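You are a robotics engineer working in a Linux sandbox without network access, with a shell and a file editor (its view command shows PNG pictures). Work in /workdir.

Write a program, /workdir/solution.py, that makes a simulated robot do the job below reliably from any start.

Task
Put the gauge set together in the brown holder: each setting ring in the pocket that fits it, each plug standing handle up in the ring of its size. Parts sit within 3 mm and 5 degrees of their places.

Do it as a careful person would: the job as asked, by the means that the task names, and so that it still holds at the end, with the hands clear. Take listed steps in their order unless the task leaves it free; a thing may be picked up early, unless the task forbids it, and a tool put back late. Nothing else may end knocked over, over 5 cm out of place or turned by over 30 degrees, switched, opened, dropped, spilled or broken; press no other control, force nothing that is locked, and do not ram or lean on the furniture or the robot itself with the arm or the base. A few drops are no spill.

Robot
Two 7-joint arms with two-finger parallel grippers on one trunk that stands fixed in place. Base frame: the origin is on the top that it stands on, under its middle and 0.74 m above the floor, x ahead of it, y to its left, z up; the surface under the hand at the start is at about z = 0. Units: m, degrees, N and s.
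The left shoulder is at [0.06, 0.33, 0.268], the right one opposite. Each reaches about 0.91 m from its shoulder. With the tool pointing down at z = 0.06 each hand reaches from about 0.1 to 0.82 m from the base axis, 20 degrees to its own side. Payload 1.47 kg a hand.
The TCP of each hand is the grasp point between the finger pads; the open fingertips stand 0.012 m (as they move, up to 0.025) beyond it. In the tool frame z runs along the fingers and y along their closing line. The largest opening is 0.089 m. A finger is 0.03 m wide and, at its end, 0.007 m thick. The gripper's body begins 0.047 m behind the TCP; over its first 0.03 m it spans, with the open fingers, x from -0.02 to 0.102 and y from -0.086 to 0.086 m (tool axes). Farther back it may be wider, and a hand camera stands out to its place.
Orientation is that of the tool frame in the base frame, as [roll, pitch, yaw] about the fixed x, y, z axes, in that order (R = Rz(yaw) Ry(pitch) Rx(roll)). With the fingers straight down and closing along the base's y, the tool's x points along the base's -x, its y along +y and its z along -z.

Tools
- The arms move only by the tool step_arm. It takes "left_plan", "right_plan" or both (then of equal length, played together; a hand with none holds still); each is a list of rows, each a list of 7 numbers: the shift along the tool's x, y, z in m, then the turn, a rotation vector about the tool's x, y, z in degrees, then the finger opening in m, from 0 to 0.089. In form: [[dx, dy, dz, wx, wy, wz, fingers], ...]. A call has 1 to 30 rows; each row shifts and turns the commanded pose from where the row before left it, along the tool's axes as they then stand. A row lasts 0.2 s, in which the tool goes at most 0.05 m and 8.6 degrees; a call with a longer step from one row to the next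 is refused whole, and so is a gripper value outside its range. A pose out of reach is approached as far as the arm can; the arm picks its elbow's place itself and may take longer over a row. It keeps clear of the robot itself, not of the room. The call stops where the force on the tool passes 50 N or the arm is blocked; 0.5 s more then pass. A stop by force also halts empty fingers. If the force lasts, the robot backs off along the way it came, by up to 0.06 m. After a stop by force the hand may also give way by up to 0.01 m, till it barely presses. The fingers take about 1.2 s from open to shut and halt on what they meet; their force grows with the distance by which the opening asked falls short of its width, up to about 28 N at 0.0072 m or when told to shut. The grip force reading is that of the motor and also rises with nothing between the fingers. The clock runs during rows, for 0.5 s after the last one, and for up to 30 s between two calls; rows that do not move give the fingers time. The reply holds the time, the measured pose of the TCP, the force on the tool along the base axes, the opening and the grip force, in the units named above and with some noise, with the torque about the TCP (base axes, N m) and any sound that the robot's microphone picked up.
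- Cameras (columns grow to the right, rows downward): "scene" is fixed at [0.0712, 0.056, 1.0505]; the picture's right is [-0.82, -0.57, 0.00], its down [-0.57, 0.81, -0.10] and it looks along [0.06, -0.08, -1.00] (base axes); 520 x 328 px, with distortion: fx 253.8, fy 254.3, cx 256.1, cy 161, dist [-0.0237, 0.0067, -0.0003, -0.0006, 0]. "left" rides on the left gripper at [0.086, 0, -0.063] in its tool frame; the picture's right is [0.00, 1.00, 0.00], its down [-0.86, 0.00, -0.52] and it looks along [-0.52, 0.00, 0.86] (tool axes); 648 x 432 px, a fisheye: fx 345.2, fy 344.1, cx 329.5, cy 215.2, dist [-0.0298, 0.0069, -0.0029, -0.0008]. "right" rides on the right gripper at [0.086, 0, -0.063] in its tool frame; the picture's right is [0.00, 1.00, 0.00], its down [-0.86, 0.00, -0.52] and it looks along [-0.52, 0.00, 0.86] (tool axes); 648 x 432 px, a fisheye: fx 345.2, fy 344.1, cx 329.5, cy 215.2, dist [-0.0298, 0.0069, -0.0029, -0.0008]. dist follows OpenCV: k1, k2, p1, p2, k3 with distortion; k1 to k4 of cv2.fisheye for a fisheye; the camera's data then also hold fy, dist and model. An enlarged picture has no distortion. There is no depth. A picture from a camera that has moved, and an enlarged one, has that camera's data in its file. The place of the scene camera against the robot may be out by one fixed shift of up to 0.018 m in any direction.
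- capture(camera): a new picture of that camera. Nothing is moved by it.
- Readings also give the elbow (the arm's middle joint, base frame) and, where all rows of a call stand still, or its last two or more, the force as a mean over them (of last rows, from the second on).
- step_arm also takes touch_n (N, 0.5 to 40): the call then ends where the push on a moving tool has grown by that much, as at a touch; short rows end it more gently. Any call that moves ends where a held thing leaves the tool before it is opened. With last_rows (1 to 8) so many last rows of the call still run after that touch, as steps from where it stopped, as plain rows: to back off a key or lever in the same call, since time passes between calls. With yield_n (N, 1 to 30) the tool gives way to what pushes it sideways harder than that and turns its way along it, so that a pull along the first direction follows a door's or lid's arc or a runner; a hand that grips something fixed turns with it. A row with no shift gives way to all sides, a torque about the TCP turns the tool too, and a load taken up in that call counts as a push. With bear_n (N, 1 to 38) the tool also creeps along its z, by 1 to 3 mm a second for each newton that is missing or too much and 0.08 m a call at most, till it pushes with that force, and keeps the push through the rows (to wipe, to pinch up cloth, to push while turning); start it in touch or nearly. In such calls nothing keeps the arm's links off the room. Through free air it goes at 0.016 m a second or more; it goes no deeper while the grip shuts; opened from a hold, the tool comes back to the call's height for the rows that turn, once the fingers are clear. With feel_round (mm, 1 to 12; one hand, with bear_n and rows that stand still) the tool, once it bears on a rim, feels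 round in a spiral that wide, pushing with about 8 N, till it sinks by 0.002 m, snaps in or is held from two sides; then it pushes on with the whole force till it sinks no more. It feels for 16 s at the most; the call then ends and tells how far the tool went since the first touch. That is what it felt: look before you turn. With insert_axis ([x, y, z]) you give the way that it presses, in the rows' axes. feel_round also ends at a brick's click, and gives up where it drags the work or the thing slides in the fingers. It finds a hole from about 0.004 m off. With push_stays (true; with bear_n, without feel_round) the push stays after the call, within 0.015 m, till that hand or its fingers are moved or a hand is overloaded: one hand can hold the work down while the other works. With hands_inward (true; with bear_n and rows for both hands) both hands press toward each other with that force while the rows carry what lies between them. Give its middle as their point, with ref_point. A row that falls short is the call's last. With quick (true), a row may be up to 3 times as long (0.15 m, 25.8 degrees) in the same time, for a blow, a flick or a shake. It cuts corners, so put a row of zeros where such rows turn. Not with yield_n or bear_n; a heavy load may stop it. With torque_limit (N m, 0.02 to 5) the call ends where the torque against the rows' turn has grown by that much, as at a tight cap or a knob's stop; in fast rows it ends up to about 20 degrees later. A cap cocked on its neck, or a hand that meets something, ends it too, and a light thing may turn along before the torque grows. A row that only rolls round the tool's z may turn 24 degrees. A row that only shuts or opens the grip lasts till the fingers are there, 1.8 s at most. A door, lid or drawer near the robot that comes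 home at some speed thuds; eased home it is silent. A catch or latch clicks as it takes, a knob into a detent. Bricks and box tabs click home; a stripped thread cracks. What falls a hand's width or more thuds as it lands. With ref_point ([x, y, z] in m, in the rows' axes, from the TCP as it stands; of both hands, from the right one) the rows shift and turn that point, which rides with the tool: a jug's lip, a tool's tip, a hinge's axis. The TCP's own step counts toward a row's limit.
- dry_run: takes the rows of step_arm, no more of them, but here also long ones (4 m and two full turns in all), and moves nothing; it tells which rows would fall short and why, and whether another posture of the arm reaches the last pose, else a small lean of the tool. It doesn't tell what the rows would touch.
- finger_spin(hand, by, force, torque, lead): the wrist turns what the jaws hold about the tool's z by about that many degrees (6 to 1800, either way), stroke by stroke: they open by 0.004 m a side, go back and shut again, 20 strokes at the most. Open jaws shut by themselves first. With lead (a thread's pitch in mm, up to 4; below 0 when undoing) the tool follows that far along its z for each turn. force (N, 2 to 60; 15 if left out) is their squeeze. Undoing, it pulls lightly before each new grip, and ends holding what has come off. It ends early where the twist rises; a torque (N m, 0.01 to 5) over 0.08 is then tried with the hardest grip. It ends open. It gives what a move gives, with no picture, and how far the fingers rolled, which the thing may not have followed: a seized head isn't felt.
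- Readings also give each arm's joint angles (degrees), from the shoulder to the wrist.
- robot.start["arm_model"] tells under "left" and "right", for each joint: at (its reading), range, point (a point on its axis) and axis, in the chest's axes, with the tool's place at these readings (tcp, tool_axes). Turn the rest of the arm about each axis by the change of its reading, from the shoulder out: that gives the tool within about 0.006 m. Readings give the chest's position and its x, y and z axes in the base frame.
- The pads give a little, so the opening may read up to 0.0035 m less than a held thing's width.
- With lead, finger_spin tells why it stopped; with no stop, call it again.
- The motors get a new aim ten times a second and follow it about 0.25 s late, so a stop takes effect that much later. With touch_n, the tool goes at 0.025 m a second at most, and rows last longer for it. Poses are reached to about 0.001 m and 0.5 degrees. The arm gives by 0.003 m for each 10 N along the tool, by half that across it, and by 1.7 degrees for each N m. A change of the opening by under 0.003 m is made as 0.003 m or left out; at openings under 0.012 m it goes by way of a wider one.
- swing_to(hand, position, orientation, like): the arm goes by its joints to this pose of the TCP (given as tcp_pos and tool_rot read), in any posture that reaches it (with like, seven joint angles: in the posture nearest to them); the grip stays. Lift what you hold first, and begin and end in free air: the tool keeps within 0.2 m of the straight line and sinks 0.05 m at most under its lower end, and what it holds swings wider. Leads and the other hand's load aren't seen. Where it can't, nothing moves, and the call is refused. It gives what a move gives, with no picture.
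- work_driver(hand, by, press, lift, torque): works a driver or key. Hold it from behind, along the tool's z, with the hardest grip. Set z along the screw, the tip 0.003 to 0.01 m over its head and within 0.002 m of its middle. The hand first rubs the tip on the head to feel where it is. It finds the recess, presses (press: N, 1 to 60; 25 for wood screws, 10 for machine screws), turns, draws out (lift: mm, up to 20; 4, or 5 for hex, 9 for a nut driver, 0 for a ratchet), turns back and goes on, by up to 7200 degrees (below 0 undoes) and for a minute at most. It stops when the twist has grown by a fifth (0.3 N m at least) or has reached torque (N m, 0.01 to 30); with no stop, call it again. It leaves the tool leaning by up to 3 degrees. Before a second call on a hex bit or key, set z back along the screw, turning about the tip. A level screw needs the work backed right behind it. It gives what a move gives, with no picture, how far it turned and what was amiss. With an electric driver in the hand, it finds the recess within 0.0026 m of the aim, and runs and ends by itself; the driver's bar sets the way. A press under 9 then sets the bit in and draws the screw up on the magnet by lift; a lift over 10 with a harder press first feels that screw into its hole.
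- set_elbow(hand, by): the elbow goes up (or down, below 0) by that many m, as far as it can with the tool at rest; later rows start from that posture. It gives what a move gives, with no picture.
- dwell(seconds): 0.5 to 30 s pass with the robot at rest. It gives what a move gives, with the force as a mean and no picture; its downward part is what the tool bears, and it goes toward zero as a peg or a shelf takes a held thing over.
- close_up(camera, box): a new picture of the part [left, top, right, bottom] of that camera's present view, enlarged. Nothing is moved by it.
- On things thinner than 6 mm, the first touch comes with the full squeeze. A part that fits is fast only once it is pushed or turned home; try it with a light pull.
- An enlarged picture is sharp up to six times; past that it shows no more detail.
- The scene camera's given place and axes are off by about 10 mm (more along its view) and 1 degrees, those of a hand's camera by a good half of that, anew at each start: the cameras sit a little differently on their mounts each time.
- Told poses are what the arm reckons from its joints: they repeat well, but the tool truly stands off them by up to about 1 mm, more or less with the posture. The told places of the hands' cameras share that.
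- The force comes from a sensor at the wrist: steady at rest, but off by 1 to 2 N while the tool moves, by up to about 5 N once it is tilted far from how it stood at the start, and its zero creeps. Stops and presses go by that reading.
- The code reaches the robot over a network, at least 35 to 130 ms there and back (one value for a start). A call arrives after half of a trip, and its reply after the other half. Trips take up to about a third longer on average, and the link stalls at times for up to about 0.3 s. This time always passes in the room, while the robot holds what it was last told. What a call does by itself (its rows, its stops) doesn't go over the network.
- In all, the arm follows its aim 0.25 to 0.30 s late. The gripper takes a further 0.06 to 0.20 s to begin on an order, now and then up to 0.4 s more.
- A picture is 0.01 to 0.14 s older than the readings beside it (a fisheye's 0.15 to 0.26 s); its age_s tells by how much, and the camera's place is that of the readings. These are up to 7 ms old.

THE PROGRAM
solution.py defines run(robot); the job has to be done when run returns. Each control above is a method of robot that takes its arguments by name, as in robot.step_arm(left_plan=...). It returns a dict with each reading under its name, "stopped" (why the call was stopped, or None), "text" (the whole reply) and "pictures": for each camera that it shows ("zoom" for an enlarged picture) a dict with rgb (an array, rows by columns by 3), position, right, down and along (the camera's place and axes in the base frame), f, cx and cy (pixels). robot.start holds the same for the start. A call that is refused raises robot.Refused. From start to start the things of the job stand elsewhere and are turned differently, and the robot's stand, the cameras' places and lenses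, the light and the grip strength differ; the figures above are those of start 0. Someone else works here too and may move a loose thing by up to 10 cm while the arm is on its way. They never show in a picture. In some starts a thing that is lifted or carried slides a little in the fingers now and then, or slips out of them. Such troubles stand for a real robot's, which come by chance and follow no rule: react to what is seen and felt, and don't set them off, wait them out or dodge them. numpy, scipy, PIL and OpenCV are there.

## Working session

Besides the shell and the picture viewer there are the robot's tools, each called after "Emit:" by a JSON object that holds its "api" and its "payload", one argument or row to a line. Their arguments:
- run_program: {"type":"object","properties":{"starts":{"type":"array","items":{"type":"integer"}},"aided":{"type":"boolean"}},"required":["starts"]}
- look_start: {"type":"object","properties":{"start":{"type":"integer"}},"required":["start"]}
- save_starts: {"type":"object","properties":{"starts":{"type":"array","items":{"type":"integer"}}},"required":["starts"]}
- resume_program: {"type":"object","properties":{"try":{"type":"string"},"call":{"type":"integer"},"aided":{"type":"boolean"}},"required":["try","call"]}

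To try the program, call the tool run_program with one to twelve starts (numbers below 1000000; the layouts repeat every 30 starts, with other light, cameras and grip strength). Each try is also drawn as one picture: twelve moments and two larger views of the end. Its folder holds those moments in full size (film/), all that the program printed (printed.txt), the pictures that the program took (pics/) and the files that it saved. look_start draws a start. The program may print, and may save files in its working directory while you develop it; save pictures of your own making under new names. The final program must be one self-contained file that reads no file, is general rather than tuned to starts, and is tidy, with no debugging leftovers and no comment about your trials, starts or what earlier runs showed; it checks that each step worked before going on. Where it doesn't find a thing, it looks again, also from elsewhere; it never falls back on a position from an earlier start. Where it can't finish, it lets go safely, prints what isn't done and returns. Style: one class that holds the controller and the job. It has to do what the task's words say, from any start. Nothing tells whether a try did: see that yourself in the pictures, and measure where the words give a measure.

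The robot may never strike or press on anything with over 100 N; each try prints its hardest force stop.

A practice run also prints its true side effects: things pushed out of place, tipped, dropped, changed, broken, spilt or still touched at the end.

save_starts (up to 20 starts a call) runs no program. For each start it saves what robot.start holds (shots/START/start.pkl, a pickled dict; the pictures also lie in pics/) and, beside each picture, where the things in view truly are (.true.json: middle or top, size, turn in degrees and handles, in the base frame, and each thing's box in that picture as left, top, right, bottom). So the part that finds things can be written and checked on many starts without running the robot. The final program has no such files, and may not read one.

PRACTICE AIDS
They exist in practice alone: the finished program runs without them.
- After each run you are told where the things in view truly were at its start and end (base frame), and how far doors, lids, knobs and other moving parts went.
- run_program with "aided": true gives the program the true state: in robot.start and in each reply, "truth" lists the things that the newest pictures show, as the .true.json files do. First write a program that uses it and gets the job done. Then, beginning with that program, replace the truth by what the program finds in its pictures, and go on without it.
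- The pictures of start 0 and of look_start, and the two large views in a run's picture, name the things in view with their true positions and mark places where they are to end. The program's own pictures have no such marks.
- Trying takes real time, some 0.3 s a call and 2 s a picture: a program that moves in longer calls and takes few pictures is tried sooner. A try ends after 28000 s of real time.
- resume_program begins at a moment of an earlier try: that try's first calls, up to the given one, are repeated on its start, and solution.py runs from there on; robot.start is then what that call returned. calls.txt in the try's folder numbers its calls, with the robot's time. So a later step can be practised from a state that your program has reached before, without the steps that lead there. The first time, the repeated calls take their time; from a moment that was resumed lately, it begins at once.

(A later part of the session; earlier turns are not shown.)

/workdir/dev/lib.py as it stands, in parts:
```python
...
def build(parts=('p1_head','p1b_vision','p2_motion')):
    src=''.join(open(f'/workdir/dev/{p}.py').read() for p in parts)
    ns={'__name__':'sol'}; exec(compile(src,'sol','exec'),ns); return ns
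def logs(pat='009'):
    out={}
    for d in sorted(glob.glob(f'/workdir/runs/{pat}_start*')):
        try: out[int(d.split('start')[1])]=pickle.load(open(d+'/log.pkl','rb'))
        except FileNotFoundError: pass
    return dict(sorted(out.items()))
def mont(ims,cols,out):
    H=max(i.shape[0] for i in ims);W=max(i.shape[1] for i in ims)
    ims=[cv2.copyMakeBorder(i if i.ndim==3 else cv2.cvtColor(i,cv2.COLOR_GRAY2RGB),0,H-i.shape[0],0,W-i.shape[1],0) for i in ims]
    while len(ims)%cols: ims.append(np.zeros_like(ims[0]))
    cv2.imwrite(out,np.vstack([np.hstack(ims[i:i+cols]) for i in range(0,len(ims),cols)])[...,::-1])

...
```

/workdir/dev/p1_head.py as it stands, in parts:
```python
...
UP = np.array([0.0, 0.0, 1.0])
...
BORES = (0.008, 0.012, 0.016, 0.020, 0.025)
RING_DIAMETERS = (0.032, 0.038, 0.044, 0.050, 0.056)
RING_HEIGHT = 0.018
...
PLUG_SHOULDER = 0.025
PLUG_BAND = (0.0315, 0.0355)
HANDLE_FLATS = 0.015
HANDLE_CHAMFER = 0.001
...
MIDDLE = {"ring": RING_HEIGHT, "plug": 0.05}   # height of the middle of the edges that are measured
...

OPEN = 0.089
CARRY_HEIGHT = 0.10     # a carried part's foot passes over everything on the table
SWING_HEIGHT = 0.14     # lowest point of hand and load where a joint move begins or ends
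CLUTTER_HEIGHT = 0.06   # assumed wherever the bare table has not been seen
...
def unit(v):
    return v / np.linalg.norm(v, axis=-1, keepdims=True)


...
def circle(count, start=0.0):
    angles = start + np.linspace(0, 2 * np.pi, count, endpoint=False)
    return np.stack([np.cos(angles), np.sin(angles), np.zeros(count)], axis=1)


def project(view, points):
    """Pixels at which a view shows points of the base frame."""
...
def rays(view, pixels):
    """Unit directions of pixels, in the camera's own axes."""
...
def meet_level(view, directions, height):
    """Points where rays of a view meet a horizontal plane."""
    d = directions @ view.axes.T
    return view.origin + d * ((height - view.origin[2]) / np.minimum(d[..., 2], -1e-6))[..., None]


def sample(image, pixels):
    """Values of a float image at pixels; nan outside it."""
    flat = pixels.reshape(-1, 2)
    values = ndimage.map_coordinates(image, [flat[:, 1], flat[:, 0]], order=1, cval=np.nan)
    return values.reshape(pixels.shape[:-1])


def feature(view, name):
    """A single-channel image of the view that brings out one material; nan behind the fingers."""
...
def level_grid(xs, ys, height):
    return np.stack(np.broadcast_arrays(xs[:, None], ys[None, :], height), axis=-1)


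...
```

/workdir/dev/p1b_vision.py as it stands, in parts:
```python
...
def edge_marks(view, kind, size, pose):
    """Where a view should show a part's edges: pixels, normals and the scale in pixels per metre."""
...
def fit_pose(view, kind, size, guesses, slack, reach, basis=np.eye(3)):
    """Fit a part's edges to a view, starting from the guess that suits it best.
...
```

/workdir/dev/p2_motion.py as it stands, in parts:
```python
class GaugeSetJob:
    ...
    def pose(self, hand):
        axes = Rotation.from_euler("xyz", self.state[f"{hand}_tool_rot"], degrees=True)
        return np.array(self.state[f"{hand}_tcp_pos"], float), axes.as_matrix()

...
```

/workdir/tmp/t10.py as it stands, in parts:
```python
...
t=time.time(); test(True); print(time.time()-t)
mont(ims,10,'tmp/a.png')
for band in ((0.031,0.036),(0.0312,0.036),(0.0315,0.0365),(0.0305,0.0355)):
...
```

```bash
cd /workdir && sed -i 's/PLUG_BAND = (0.0315, 0.0355)/PLUG_BAND = (0.0304, 0.0356)/; s/^HANDLE_FLATS = 0.015$/HANDLE_FLATS = 0.0151/' dev/p1_head.py && cat >> dev/p1b_vision.py <<'EOF'


def peaks(points, scores, least, spacing, most):
    """Indices of the best scores whose points keep a spacing from each other."""
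    chosen, scores = [], np.nan_to_num(scores, nan=-1.0)
    while len(chosen) < most and len(scores) and scores.max() > least:
        chosen.append(scores.argmax())
        scores = np.where(np.linalg.norm(points - points[chosen[-1]], axis=1) < spacing, -1.0, scores)
    return chosen


def ring_seeds(view):
    """Feet of the bright annuli that a view shows, taken to lie on the table."""
    cell = 0.002
    grid = level_grid(*(np.arange(c - 0.5, c + 0.5, cell) for c in view.origin[:2]), RING_HEIGHT)
    steel = sample(feature(view, "steel"), project(view, grid))
    steel = np.nan_to_num(steel, nan=np.nanmedian(steel))
    offsets = np.arange(-18, 19) * cell
    radius = np.hypot(offsets[:, None], offsets)

    def mean(low, high):
        kernel = ((radius >= low) & (radius < high)).astype(np.float32)
        return cv2.filter2D(steel, -1, kernel / kernel.sum())

    scores = np.max([mean(bore / 2 + 0.002, outer / 2 - 0.001)
                     - np.maximum(mean(outer / 2 + 0.002, outer / 2 + 0.007), mean(0, bore / 2 - 0.001) - 0.05)
                     for bore, outer in zip(BORES, RING_DIAMETERS)], axis=0)
    points, scores = grid[scores > 0.1], scores[scores > 0.1]
    return [points[i] - RING_HEIGHT * UP for i in peaks(points, scores, 0.1, 0.025, 10)]


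def fit_ring(view, foot, sizes=range(len(BORES)), slack=LEVEL_SLACK, reach=0.006):
    """The ring that fits a view best near a place."""
    fits = [fit_pose(view, "ring", size, [(foot, np.eye(3))], slack, reach) for size in sizes]
    return max(fits, key=lambda fit: sum(fit.shares) - 0.02 * fit.strain)


def plug_scores(view, middles, axis):
    """How much a view looks like a dark handle with a green band, for handles with these middles and an axis."""
    sight = unit(view.origin - middles)
    side = unit(np.cross(axis, sight) + 1e-9)
    front = np.cross(side, axis)

    def mean(name, places):
        points = np.stack([middles + (z - MIDDLE["plug"]) * axis + s * side + f * front for z, s, f in places])
        return sample(feature(view, name), project(view, points)).mean(axis=0)

    heights = (0.042, 0.05, 0.058, 0.066)
    inside = mean("light", [(z, s, 0) for z in heights for s in (-0.0035, 0.0035)] + [(0.07, 0, -0.002)])
    flanks = [mean("light", [(z, s, 0) for z in heights]) for s in (-0.0115, 0.0115)]
    beyond = mean("light", [(0.073, s, -0.011) for s in (-0.004, 0.004)])
    band = mean("green", [(np.mean(PLUG_BAND), s, 0.007) for s in (-0.003, 0, 0.003)])
    contrast = np.minimum(np.minimum(*flanks), beyond + 0.3) - inside
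    return np.minimum(contrast, 0.6) + 0.2 * contrast + 2 * band


def plug_seeds(view, families):
    """Likely plugs in a view as (score, middle of the handle, axis); a family is a (height, axis) to try."""
    light = feature(view, "light")
    filled = np.nan_to_num(light, nan=np.nanmin(light))
    stride = max(int(view.focal[0] / view.origin[2] * 0.0018), 1)
    dark = cv2.morphologyEx(filled, cv2.MORPH_BLACKHAT, np.ones((16 * stride + 1,) * 2, np.uint8)) > 0.35
    dark = ndimage.binary_erosion(dark & ~view.hidden, np.ones((3, 3)))
    directions = rays(view, np.argwhere(dark[::stride, ::stride])[:, ::-1] * stride)
    seeds = []
    for height, axis in families:
        middles = meet_level(view, directions, height)
        middles = middles[np.linalg.norm(middles - view.origin, axis=1) < 0.62]
        scores = plug_scores(view, middles, axis)
        seeds += [(scores[i], middles[i], axis) for i in peaks(middles, scores, 0.45, 0.02, 12)]
    return seeds
EOF
python3 - <<'EOF'
s=open('/workdir/dev/p1_head.py').read()
s=s.replace("\nOPEN = 0.089\n",'''LEVEL_SLACK = np.array([0.01, 0.01, 1e-4, 1e-4, 1e-4, 0.2])

OPEN = 0.089
''')
open('/workdir/dev/p1_head.py','w').write(s)
EOF
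cat > tmp/t11.py <<'EOF'
import sys; sys.path.insert(0,'dev')
from lib import *
ns=build(); globals().update(ns)
import time
np.set_printoptions(linewidth=200,suppress=True,precision=2)
L=logs(); ims=[]; t=time.time()
for s,l in L.items():
    if 'id' not in l: continue
    rings=[x for x in l['truth'] if 'ring' in x['name']]; plugs=[x for x in l['truth'] if 'plug' in x['name']]
    R={i:[] for i in range(5)}; FP=[]; P={i:[] for i in range(5)}; FPP=[]
    for v in l['survey']:
        for foot in ring_seeds(v):
            f=fit_ring(v,foot)
            d=[np.linalg.norm(f.pose[0][:2]-r['centre'][:2]) for r in rings]; i=int(np.argmin(d))
            if d[i]<0.012:
                ok=abs(RING_DIAMETERS[f.size]-rings[i]['size'][0])<0.001
                R[i].append(f"{'' if ok else 'X'}{f.share:.2f}/{d[i]*1000:.1f}")
            elif f.share>0.3: FP.append((np.round(f.pose[0][:2],2),np.round(f.shares,2)))
        for sc,m,a in plug_seeds(v,[(0.054,UP)]):
            d=[np.linalg.norm(m[:2]-r['centre'][:2]) for r in plugs]; i=int(np.argmin(d))
            if d[i]<0.012: P[i].append(f"{sc:.2f}/{d[i]*1000:.0f}")
            else: FPP.append(f"({m[0]:.2f},{m[1]:.2f}){sc:.2f}")
    print(s,'R',' | '.join(' '.join(x) for x in R.values()),'FP',FP)
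    print(s,'P',' | '.join(' '.join(x) for x in P.values()),'FP',*FPP)
print(time.time()-t)
EOF
python3 tmp/t11.py
```

```text
1 R X0.04/3.1 X0.75/1.2 X0.00/1.2 | 0.71/3.8 X0.00/1.3 | X0.08/3.3 X0.42/0.4 X0.00/1.8 | 0.46/3.9 X0.00/3.0 | 0.73/2.2 0.00/3.6 0.06/1.8 0.58/2.0 0.42/4.2 X0.00/2.6 FP [(array([ 0.25, -0.25]), array([0.35, 0.42])), (array([ 0.28, -0.34]), array([0.4 , 0.33])), (array([ 0.55, -0.02]), array([0.31, 0.5 ])), (array([ 0.28, -0.33]), array([0.4, 0.5])), (array([ 0.25, -0.11]), array([0.4 , 0.42])), (array([0.47, 0.39]), array([0.33, 0.62])), (array([ 0.25, -0.06]), array([0.4 , 0.38])), (array([ 0.25, -0.11]), array([0.42, 0.46])), (array([0.39, 0.33]), array([0.46, 0.38])), (array([0.31, 0.33]), array([0.65, 0.71])), (array([0.32, 0.44]), array([0.62, 1.  ])), (array([0.31, 0.38]), array([0.54, 1.  ])), (array([0.25, 0.33]), array([0.48, 0.62])), (array([0.54, 0.7 ]), array([0.42, 0.33]))]
1 P 1.04/1 0.98/3 1.47/8 | 1.44/2 | 0.98/1 0.95/4 1.52/5 | 0.61/0 1.59/4 1.55/5 | 1.03/2 1.37/4 FP (0.43,-0.20)0.83 (0.27,-0.35)0.70 (0.32,-0.35)0.66 (0.39,-0.41)0.62 (0.39,-0.31)0.61 (0.30,-0.50)0.53 (0.29,-0.59)0.52 (0.34,-0.33)0.51 (0.43,-0.20)0.77 (0.32,-0.35)0.58 (0.38,-0.31)0.55 (0.27,-0.35)0.47 (0.27,0.09)0.71 (0.43,-0.17)0.64 (0.28,-0.45)0.57 (0.38,-0.26)0.57 (0.34,-0.03)0.53 (0.14,-0.00)0.50 (0.34,-0.18)0.47 (0.34,-0.06)0.47 (0.43,-0.17)0.89 (0.39,-0.38)0.56 (0.34,-0.03)0.54 (0.53,-0.08)0.47 (0.27,0.12)0.78 (0.46,0.37)0.51 (0.39,0.31)0.50 (0.33,-0.01)0.46 (0.54,0.68)0.79 (0.54,0.54)0.77 (0.27,0.12)0.76 (0.54,0.61)0.72 (0.54,0.56)0.71 (0.54,0.52)0.63 (0.54,0.59)0.62 (0.54,0.66)0.50 (0.43,-0.14)0.46
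4 R 0.73/2.1 0.71/0.3 0.83/0.6 | X0.46/3.5 0.67/2.4 X0.79/1.5 X1.00/1.5 0.00/1.0 | X0.00/1.5 X0.00/1.8 X1.00/1.6 X1.00/1.3 X0.88/2.0 X0.00/5.5 | 0.69/2.7 | X0.00/2.5 X0.00/2.1 FP [(array([ 0.2, -0.2]), array([0.48, 0.5 ])), (array([0.34, 0.38]), array([0.65, 0.71])), (array([ 0.24, -0.29]), array([0.4 , 0.46])), (array([0.34, 0.38]), array([0.6 , 0.62])), (array([0.12, 0.33]), array([0.44, 1.  ])), (array([ 0.22, -0.04]), array([0.79, 0.5 ])), (array([ 0.22, -0.28]), array([0.46, 0.58]))]
4 P 0.91/1 0.98/2 1.41/6 | 1.15/2 0.66/6 1.45/6 | 0.92/1 0.92/2 1.50/2 | 0.58/3 1.47/3 1.43/2 | 1.52/5 1.46/7 FP (0.34,-0.53)0.72 (0.23,-0.31)0.50 (0.29,-0.07)0.48 (0.28,-0.30)0.46 (0.29,-0.05)0.46 (0.23,-0.31)0.55 (0.32,-0.45)0.52 (0.39,-0.01)0.77 (0.13,-0.48)0.67 (0.11,-0.51)0.60 (0.29,-0.38)0.52 (0.29,0.02)0.48 (0.39,-0.01)0.76 (0.33,-0.49)0.56 (0.31,-0.53)0.55 (0.39,0.02)0.77 (0.39,0.10)0.75 (0.11,0.15)0.69 (0.29,0.04)0.62 (0.29,-0.01)0.57 (0.29,0.02)0.57 (0.36,0.37)0.55 (0.29,-0.03)0.55 (0.29,-0.10)0.53 (0.34,0.36)0.51 (0.29,-0.05)0.51 (0.29,-0.12)0.49 (0.50,0.60)0.89 (0.49,0.65)0.81 (0.50,0.57)0.78 (0.49,0.63)0.68 (0.50,0.53)0.51
6 R 0.69/1.7 0.73/1.7 0.79/0.2 0.12/1.3 0.58/1.6 | 0.71/1.9 X0.00/0.7 | 0.42/3.5 0.54/2.7 X0.92/0.6 X1.00/1.5 X0.17/1.7 | X0.29/0.3 0.50/1.3 X0.96/0.9 X1.00/0.9 0.54/2.1 0.58/2.4 0.54/4.7 | 0.00/1.3 0.94/0.9 0.94/2.1 FP [(array([ 0.55, -0.03]), array([0.31, 0.58])), (array([ 0.26, -0.26]), array([0.31, 0.62])), (array([ 0.28, -0.33]), array([0.33, 0.46])), (array([ 0.25, -0.07]), array([0.33, 0.33])), (array([0.31, 0.44]), array([0.35, 1.  ])), (array([0.31, 0.38]), array([0.33, 1.  ])), (array([ 0.27, -0.09]), array([0.77, 0.54])), (array([0.54, 0.69]), array([0.44, 0.42]))]
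6 P 0.85/2 0.89/3 0.91/4 1.06/9 | 1.25/4 | 0.75/4 0.77/7 1.45/5 1.39/6 | 1.36/3 | 0.94/2 1.52/1 FP (0.37,-0.58)0.72 (0.21,-0.32)0.71 (0.39,-0.13)0.71 (0.27,-0.35)0.61 (0.32,-0.35)0.57 (0.39,-0.13)0.72 (0.27,-0.35)0.55 (0.38,-0.48)0.51 (0.34,-0.33)0.47 (0.31,-0.35)0.46 (0.41,-0.39)0.46 (0.39,-0.10)0.77 (0.37,-0.43)0.75 (0.36,0.14)0.73 (0.32,0.06)0.66 (0.34,-0.18)0.50 (0.33,-0.03)0.49 (0.17,-0.02)0.48 (0.39,-0.10)0.89 (0.37,-0.43)0.74 (0.37,-0.48)0.71 (0.33,-0.02)0.47 (0.47,-0.46)0.46 (0.53,-0.07)0.46 (0.32,0.10)0.81 (0.35,0.17)0.69 (0.19,-0.28)0.65 (0.39,-0.07)0.55 (0.39,0.31)0.49 (0.54,0.53)0.83 (0.54,0.57)0.81 (0.54,0.61)0.79 (0.54,0.69)0.79 (0.54,0.66)0.78 (0.35,0.18)0.74 (0.54,0.59)0.73 (0.39,-0.07)0.71
10 R X0.75/2.3 X0.79/3.9 X0.12/1.6 X0.00/2.5 | X0.00/0.7 X0.62/2.2 X0.12/3.8 | X0.46/2.3 X1.00/2.2 X0.42/1.7 0.54/3.2 0.42/4.4 | X0.00/2.1 X1.00/1.5 X1.00/3.1 | X0.00/1.9 0.00/2.0 0.00/2.0 0.71/3.4 FP [(array([ 0.23, -0.23]), array([0.42, 0.46])), (array([0.17, 0.05]), array([0.38, 0.62])), (array([0.45, 0.03]), array([0.33, 0.38])), (array([0.29, 0.38]), array([0.6 , 0.62])), (array([0.29, 0.39]), array([0.56, 0.62])), (array([ 0.17, -0.04]), array([0.62, 0.67])), (array([0.44, 0.57]), array([0.31, 0.62]))]
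10 P 1.16/7 |  | 1.23/3 1.47/12 | 1.17/3 1.22/1 1.41/5 | 0.74/2 0.73/2 1.54/4 1.41/4 FP (0.33,-0.12)0.71 (0.28,-0.24)0.57 (0.20,-0.47)0.47 (0.18,-0.31)0.45 (0.17,-0.55)1.38 (0.17,-0.45)1.26 (0.32,-0.09)0.80 (0.34,-0.17)0.79 (0.27,0.18)0.65 (0.16,-0.57)0.64 (0.42,-0.43)0.62 (0.15,-0.41)0.54 (0.15,-0.46)0.46 (0.34,-0.17)0.85 (0.32,-0.09)0.81 (0.32,0.33)0.51 (0.42,-0.43)0.45 (0.27,0.21)0.84 (0.45,0.57)0.83 (0.26,-0.21)0.83 (0.31,0.37)0.75 (0.32,-0.05)0.55 (0.25,0.14)0.50 (0.45,0.53)0.49 (0.27,0.21)0.88 (0.45,0.58)0.84 (0.45,0.61)0.82 (0.45,0.66)0.75 (0.26,-0.20)0.68 (0.44,0.64)0.58 (0.49,0.66)0.51 (0.49,0.68)0.48
11 R 0.29/4.7 X0.38/5.6 0.79/0.5 0.71/1.8 | X0.00/5.6 X0.00/3.4 X0.83/1.6 X0.29/1.5 X0.08/2.4 | 0.54/5.8 X0.00/0.9 | X0.00/4.4 X0.00/4.8 X1.00/2.3 X1.00/2.8 X0.46/1.0 0.62/1.6 | X0.00/5.9 0.00/3.4 0.73/1.2 0.00/0.7 FP [(array([ 0.2 , -0.25]), array([0.56, 0.46])), (array([ 0.5 , -0.02]), array([0.65, 0.62])), (array([0.34, 0.33]), array([0.56, 0.62])), (array([ 0.23, -0.34]), array([0.42, 0.71])), (array([ 0.21, -0.5 ]), array([0.38, 0.42])), (array([0.34, 0.34]), array([0.58, 0.58])), (array([ 0.22, -0.17]), array([0.33, 0.33])), (array([0.26, 0.44]), array([0.67, 0.71])), (array([ 0.22, -0.09]), array([0.71, 0.75])), (array([0.49, 0.69]), array([0.38, 0.46]))]
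11 P 1.36/3 0.73/7 1.20/9 0.75/11 |  | 1.26/1 1.10/1 1.50/4 | 0.91/3 1.04/4 1.50/3 | 1.17/1 FP (0.25,-0.51)0.69 (0.41,-0.09)0.62 (0.24,-0.35)0.56 (0.23,-0.56)0.48 (0.30,-0.21)0.48 (0.28,-0.35)0.47 (0.30,-0.14)0.46 (0.41,-0.09)0.71 (0.25,-0.51)0.70 (0.33,-0.35)0.55 (0.28,-0.35)0.54 (0.47,-0.23)0.50 (0.23,-0.50)0.82 (0.38,0.06)0.80 (0.41,-0.07)0.80 (0.25,-0.41)0.47 (0.38,-0.52)1.03 (0.41,-0.07)0.86 (0.47,-0.20)0.70 (0.49,0.52)0.78 (0.38,0.10)0.76 (0.34,0.32)0.67 (0.41,-0.03)0.65 (0.36,0.33)0.54 (0.29,-0.00)0.51 (0.50,0.53)0.79 (0.50,0.56)0.78 (0.50,0.60)0.77 (0.41,-0.03)0.71 (0.49,0.66)0.56 (0.62,0.67)0.56
15 R 0.71/3.4 0.69/3.5 0.56/0.7 0.00/1.1 | 0.19/3.8 X0.00/4.2 X1.00/0.4 X0.42/1.2 | X0.00/2.1 | X1.00/0.0 | X0.00/3.2 0.35/0.5 0.88/1.3 FP [(array([0.21, 0.09]), array([0.38, 0.62])), (array([ 0.2 , -0.06]), array([0.35, 0.5 ])), (array([0.23, 0.2 ]), array([0.52, 0.58])), (array([0.09, 0.28]), array([0.31, 1.  ])), (array([0.34, 0.65]), array([0.75, 0.46])), (array([0.41, 0.59]), array([0.5 , 0.38]))]
15 P 1.14/3 1.35/5 0.58/6 | 1.00/2 0.92/3 1.47/5 | 1.21/1 1.37/2 1.54/9 | 1.47/6 1.37/2 0.85/7 0.82/5 1.54/4 | 1.42/5 1.02/4 0.92/2 1.51/2 FP (0.37,-0.10)0.80 (0.33,-0.16)0.80 (0.31,-0.43)0.71 (0.30,-0.40)0.65 (0.29,-0.37)0.60 (0.33,-0.43)0.53 (0.36,-0.06)0.51 (0.36,-0.10)0.82 (0.32,-0.43)0.72 (0.30,-0.44)0.68 (0.30,-0.40)0.66 (0.29,-0.37)0.54 (0.29,0.05)0.52 (0.29,0.07)0.49 (0.29,0.02)0.48 (0.28,-0.31)0.46 (0.35,0.15)0.78 (0.26,-0.38)0.62 (0.29,0.10)0.55 (0.29,0.14)0.54 (0.29,0.06)0.53 (0.29,0.08)0.52 (0.29,0.03)0.51 (0.33,0.37)0.50 (0.33,0.38)0.78 (0.36,-0.05)0.74 (0.32,-0.11)0.67 (0.29,0.07)0.52 (0.31,-0.15)0.52 (0.29,0.05)0.50 (0.29,-0.05)0.49 (0.29,0.02)0.49 (0.34,0.20)0.49 (0.34,0.20)0.87 (0.50,0.67)0.48
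20 R 0.62/3.1 0.62/5.2 0.81/2.5 X0.00/0.9 X0.00/2.7 0.00/3.6 | 0.73/1.6 X1.00/3.5 X0.83/2.7 X0.00/3.1 X0.21/6.7 | X0.12/1.8 X0.04/4.0 X0.71/3.6 X1.00/2.5 X0.12/5.0 X0.21/3.3 | 0.54/6.4 X0.00/1.5 | 0.62/1.2 0.38/1.9 0.00/1.1 FP [(array([ 0.2 , -0.16]), array([0.48, 0.62])), (array([ 0.21, -0.01]), array([0.38, 0.46])), (array([ 0.12, -0.33]), array([0.42, 0.75])), (array([0.23, 0.1 ]), array([0.6 , 0.42])), (array([ 0.19, -0.15]), array([0.42, 0.33])), (array([ 0.24, -0.24]), array([0.38, 0.42])), (array([0.49, 0.6 ]), array([0.38, 0.42])), (array([0.26, 0.43]), array([0.62, 0.92])), (array([ 0.22, -0.01]), array([0.58, 0.75])), (array([0.49, 0.61]), array([0.42, 0.38]))]
20 P 0.78/3 0.69/2 1.23/7 1.09/7 | 0.67/6 0.71/7 1.52/9 1.45/11 | 0.92/2 0.83/1 1.23/5 1.04/5 | 0.93/5 1.51/8 | 0.58/3 0.51/4 1.53/9 1.46/6 FP (0.44,-0.16)0.73 (0.38,-0.36)0.68 (0.22,-0.26)0.65 (0.27,-0.26)0.58 (0.44,-0.44)0.57 (0.29,-0.12)0.54 (0.29,-0.10)0.53 (0.38,-0.35)0.95 (0.44,-0.16)0.71 (0.44,-0.44)0.59 (0.34,0.09)0.55 (0.44,-0.35)0.53 (0.29,-0.02)0.52 (0.29,0.00)0.48 (0.35,0.11)0.86 (0.44,-0.12)0.83 (0.34,-0.13)0.73 (0.45,-0.43)0.70 (0.29,0.06)0.60 (0.29,0.02)0.60 (0.44,-0.33)0.57 (0.44,-0.13)0.92 (0.34,-0.13)0.75 (0.44,-0.33)0.62 (0.39,-0.06)0.53 (0.34,0.15)0.83 (0.29,-0.01)0.54 (0.29,0.02)0.50 (0.29,0.05)0.48 (0.29,-0.03)0.46 (0.29,0.07)0.46 (0.34,0.15)0.85 (0.50,0.65)0.82 (0.50,0.63)0.69 (0.44,-0.10)0.50 (0.50,0.58)0.47
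21 R 0.00/3.6 | 0.00/1.3 X0.00/0.6 | X0.00/2.2 X0.00/4.6 X1.00/2.0 X0.00/5.5 X0.50/1.2 | 0.29/1.6 X0.38/1.6 X0.08/4.3 0.29/3.2 | X0.00/3.2 X0.00/5.6 0.00/1.2 0.00/2.8 0.48/2.1 FP [(array([ 0.28, -0.44]), array([0.38, 0.33])), (array([ 0.25, -0.22]), array([0.35, 0.33])), (array([ 0.54, -0.09]), array([0.31, 0.54])), (array([0.38, 0.23]), array([0.38, 0.5 ])), (array([0.46, 0.29]), array([0.52, 0.58])), (array([ 0.25, -0.16]), array([0.44, 0.33])), (array([0.39, 0.35]), array([0.38, 0.62])), (array([0.53, 0.41]), array([0.44, 0.62])), (array([0.39, 0.23]), array([0.35, 0.46])), (array([0.46, 0.29]), array([0.58, 0.42])), (array([ 0.25, -0.16]), array([0.38, 0.38])), (array([0.39, 0.35]), array([0.6 , 0.42])), (array([0.31, 0.34]), array([0.42, 1.  ])), (array([0.54, 0.59]), array([0.48, 0.46]))]
21 P 1.25/4 0.88/3 | 1.50/5 | 1.09/2 1.11/3 1.33/8 | 1.10/2 1.29/2 1.51/2 | 0.66/4 1.62/7 1.48/5 FP (0.33,-0.06)0.52 (0.36,-0.26)0.52 (0.22,-0.19)0.49 (0.37,-0.55)0.48 (0.33,-0.05)0.60 (0.21,-0.16)0.70 (0.33,-0.02)0.51 (0.48,0.00)0.79 (0.33,-0.03)0.71 (0.37,-0.46)0.52 (0.38,-0.50)0.50 (0.34,0.01)0.75 (0.32,0.22)0.57 (0.32,0.27)0.47 (0.39,0.22)0.47 (0.54,0.64)0.81 (0.54,0.44)0.81 (0.54,0.52)0.81 (0.53,0.57)0.81 (0.54,0.47)0.79 (0.54,0.50)0.77 (0.39,0.22)0.77 (0.48,0.03)0.76 (0.54,0.61)0.70 (0.67,0.52)0.68 (0.32,0.22)0.68
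22 R 0.75/3.3 | 0.71/2.8 X0.00/3.0 | X0.96/1.9 X0.54/1.9 X1.00/2.8 X0.08/5.5 X0.00/5.0 | X0.38/3.3 X0.21/0.4 0.38/1.8 X1.00/2.0 0.71/3.1 X0.17/4.2 | 0.71/0.8 0.96/1.2 0.88/2.6 FP [(array([ 0.25, -0.28]), array([0.46, 0.38])), (array([ 0.29, -0.44]), array([0.33, 0.5 ])), (array([ 0.26, -0.16]), array([0.31, 0.46])), (array([ 0.29, -0.44]), array([0.35, 0.42])), (array([0.46, 0.28]), array([0.44, 0.5 ])), (array([0.39, 0.22]), array([0.46, 0.42])), (array([ 0.25, -0.16]), array([0.31, 0.38])), (array([0.39, 0.22]), array([0.46, 0.5 ])), (array([0.46, 0.29]), array([0.54, 0.42])), (array([0.39, 0.35]), array([0.62, 0.58])), (array([0.54, 0.41]), array([0.46, 0.62])), (array([0.09, 0.28]), array([0.31, 1.  ])), (array([0.54, 0.59]), array([0.46, 0.42])), (array([0.31, 0.28]), array([0.62, 0.42]))]
22 P 1.28/3 1.14/3 0.67/11 | 1.50/6 1.38/5 | 1.14/2 1.50/7 | 1.36/3 1.21/5 1.57/9 | 1.49/1 1.50/2 FP (0.41,-0.29)0.78 (0.45,-0.14)0.73 (0.45,-0.14)0.73 (0.36,0.09)0.79 (0.41,-0.25)0.74 (0.17,-0.50)0.70 (0.20,-0.47)0.63 (0.26,-0.48)0.58 (0.45,-0.11)0.80 (0.45,-0.46)0.47 (0.55,0.37)0.45 (0.35,0.12)0.81 (0.32,0.22)0.66 (0.39,0.22)0.56 (0.32,0.27)0.54 (0.45,-0.08)0.54 (0.39,0.27)0.49 (0.33,-0.14)0.46 (0.32,0.58)0.45 (0.54,0.57)0.87 (0.39,0.22)0.87 (0.54,0.44)0.83 (0.55,0.64)0.83 (0.35,0.12)0.82 (0.54,0.51)0.81 (0.54,0.48)0.81 (0.54,0.60)0.79 (0.45,-0.08)0.73 (0.54,0.46)0.71 (0.39,0.27)0.69 (0.68,0.52)0.69
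27 R X0.00/3.3 X0.00/2.6 X0.00/1.0 0.42/1.0 | 0.71/2.0 X0.00/1.4 | X0.67/1.5 0.00/1.8 X1.00/2.0 X1.00/0.9 X0.06/2.2 X0.00/2.9 | X0.33/2.2 X1.00/0.7 X1.00/1.7 | X0.00/2.5 X0.00/2.1 0.85/2.1 0.69/1.3 0.42/1.9 FP [(array([ 0.2, -0.2]), array([0.54, 0.5 ])), (array([ 0.2 , -0.06]), array([0.33, 0.5 ])), (array([0.23, 0.05]), array([0.44, 0.46])), (array([ 0.31, -0.54]), array([0.33, 0.67])), (array([ 0.21, -0.12]), array([0.46, 0.38])), (array([0.26, 0.38]), array([0.62, 0.71])), (array([0.49, 0.56]), array([0.38, 0.62])), (array([0.56, 0.7 ]), array([0.31, 0.33]))]
27 P 0.81/1 0.85/2 1.40/5 | 1.05/1 0.96/2 1.51/6 1.46/8 | 0.90/1 0.90/3 1.47/3 | 1.18/1 1.47/3 | 1.50/4 FP (0.37,-0.06)0.70 (0.37,-0.35)0.68 (0.34,-0.50)0.65 (0.23,-0.30)0.64 (0.27,-0.30)0.64 (0.40,-0.21)0.63 (0.29,-0.11)0.63 (0.29,-0.08)0.62 (0.37,-0.06)0.76 (0.38,-0.35)0.67 (0.29,-0.02)0.51 (0.50,-0.29)0.48 (0.33,-0.42)0.47 (0.40,-0.17)0.85 (0.34,0.13)0.64 (0.29,0.02)0.63 (0.33,-0.35)0.59 (0.37,-0.02)0.59 (0.29,-0.25)0.54 (0.34,-0.46)0.53 (0.17,-0.02)0.48 (0.32,-0.40)0.46 (0.40,-0.18)0.90 (0.37,-0.03)0.88 (0.32,-0.50)0.81 (0.37,0.01)0.83 (0.33,0.17)0.82 (0.49,0.56)0.65 (0.50,0.53)0.58 (0.29,-0.04)0.57 (0.36,0.37)0.57 (0.29,-0.01)0.56 (0.29,0.03)0.54 (0.29,-0.06)0.53 (0.29,-0.11)0.53 (0.29,-0.09)0.49 (0.29,0.05)0.48 (0.33,0.17)0.85 (0.49,0.60)0.81 (0.49,0.57)0.69 (0.49,0.65)0.64 (0.50,0.53)0.55 (0.49,0.62)0.51
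44.47489857673645
```

```bash
cd /workdir && cat > tmp/t12.py <<'EOF'
import sys; sys.path.insert(0,'dev')
from lib import *
ns=build(); globals().update(ns)
L=logs(); ims=[]
for s in (4,10,21):
    l=L[s]; rings=[x for x in l['truth'] if 'ring' in x['name']]
    print([r['size'][0] for r in rings])
    for r in rings:
        size=int(np.argmin(abs(np.array(RING_DIAMETERS)-r['size'][0])))
        foot=np.array(r['centre'])-[0,0,0.009]
        vs=sorted(l['survey'],key=lambda v:np.linalg.norm(project(v,foot)-[324,180]))[:2]
        for v in vs:
            c=project(v,foot+0.018*UP)
            M=np.array([[4,0,140-4*c[0]],[0,4,140-4*c[1]]])
            im=cv2.warpAffine(v.rgb,M,(280,280),flags=cv2.INTER_CUBIC)
            marks,scale=edge_marks(v,'ring',size,(foot,np.eye(3)))
            for m in marks:
                for p in m.pixels: cv2.circle(im,tuple(np.int32(M@np.r_[p,1])),1,(255,0,0),-1)
            ims.append(im)
mont(ims,10,'tmp/a.png')
EOF
python3 tmp/t12.py
```

```text
[0.032, 0.038, 0.044, 0.05, 0.056]
[0.032, 0.038, 0.044, 0.05, 0.056]
[0.032, 0.038, 0.044, 0.05, 0.056]
```

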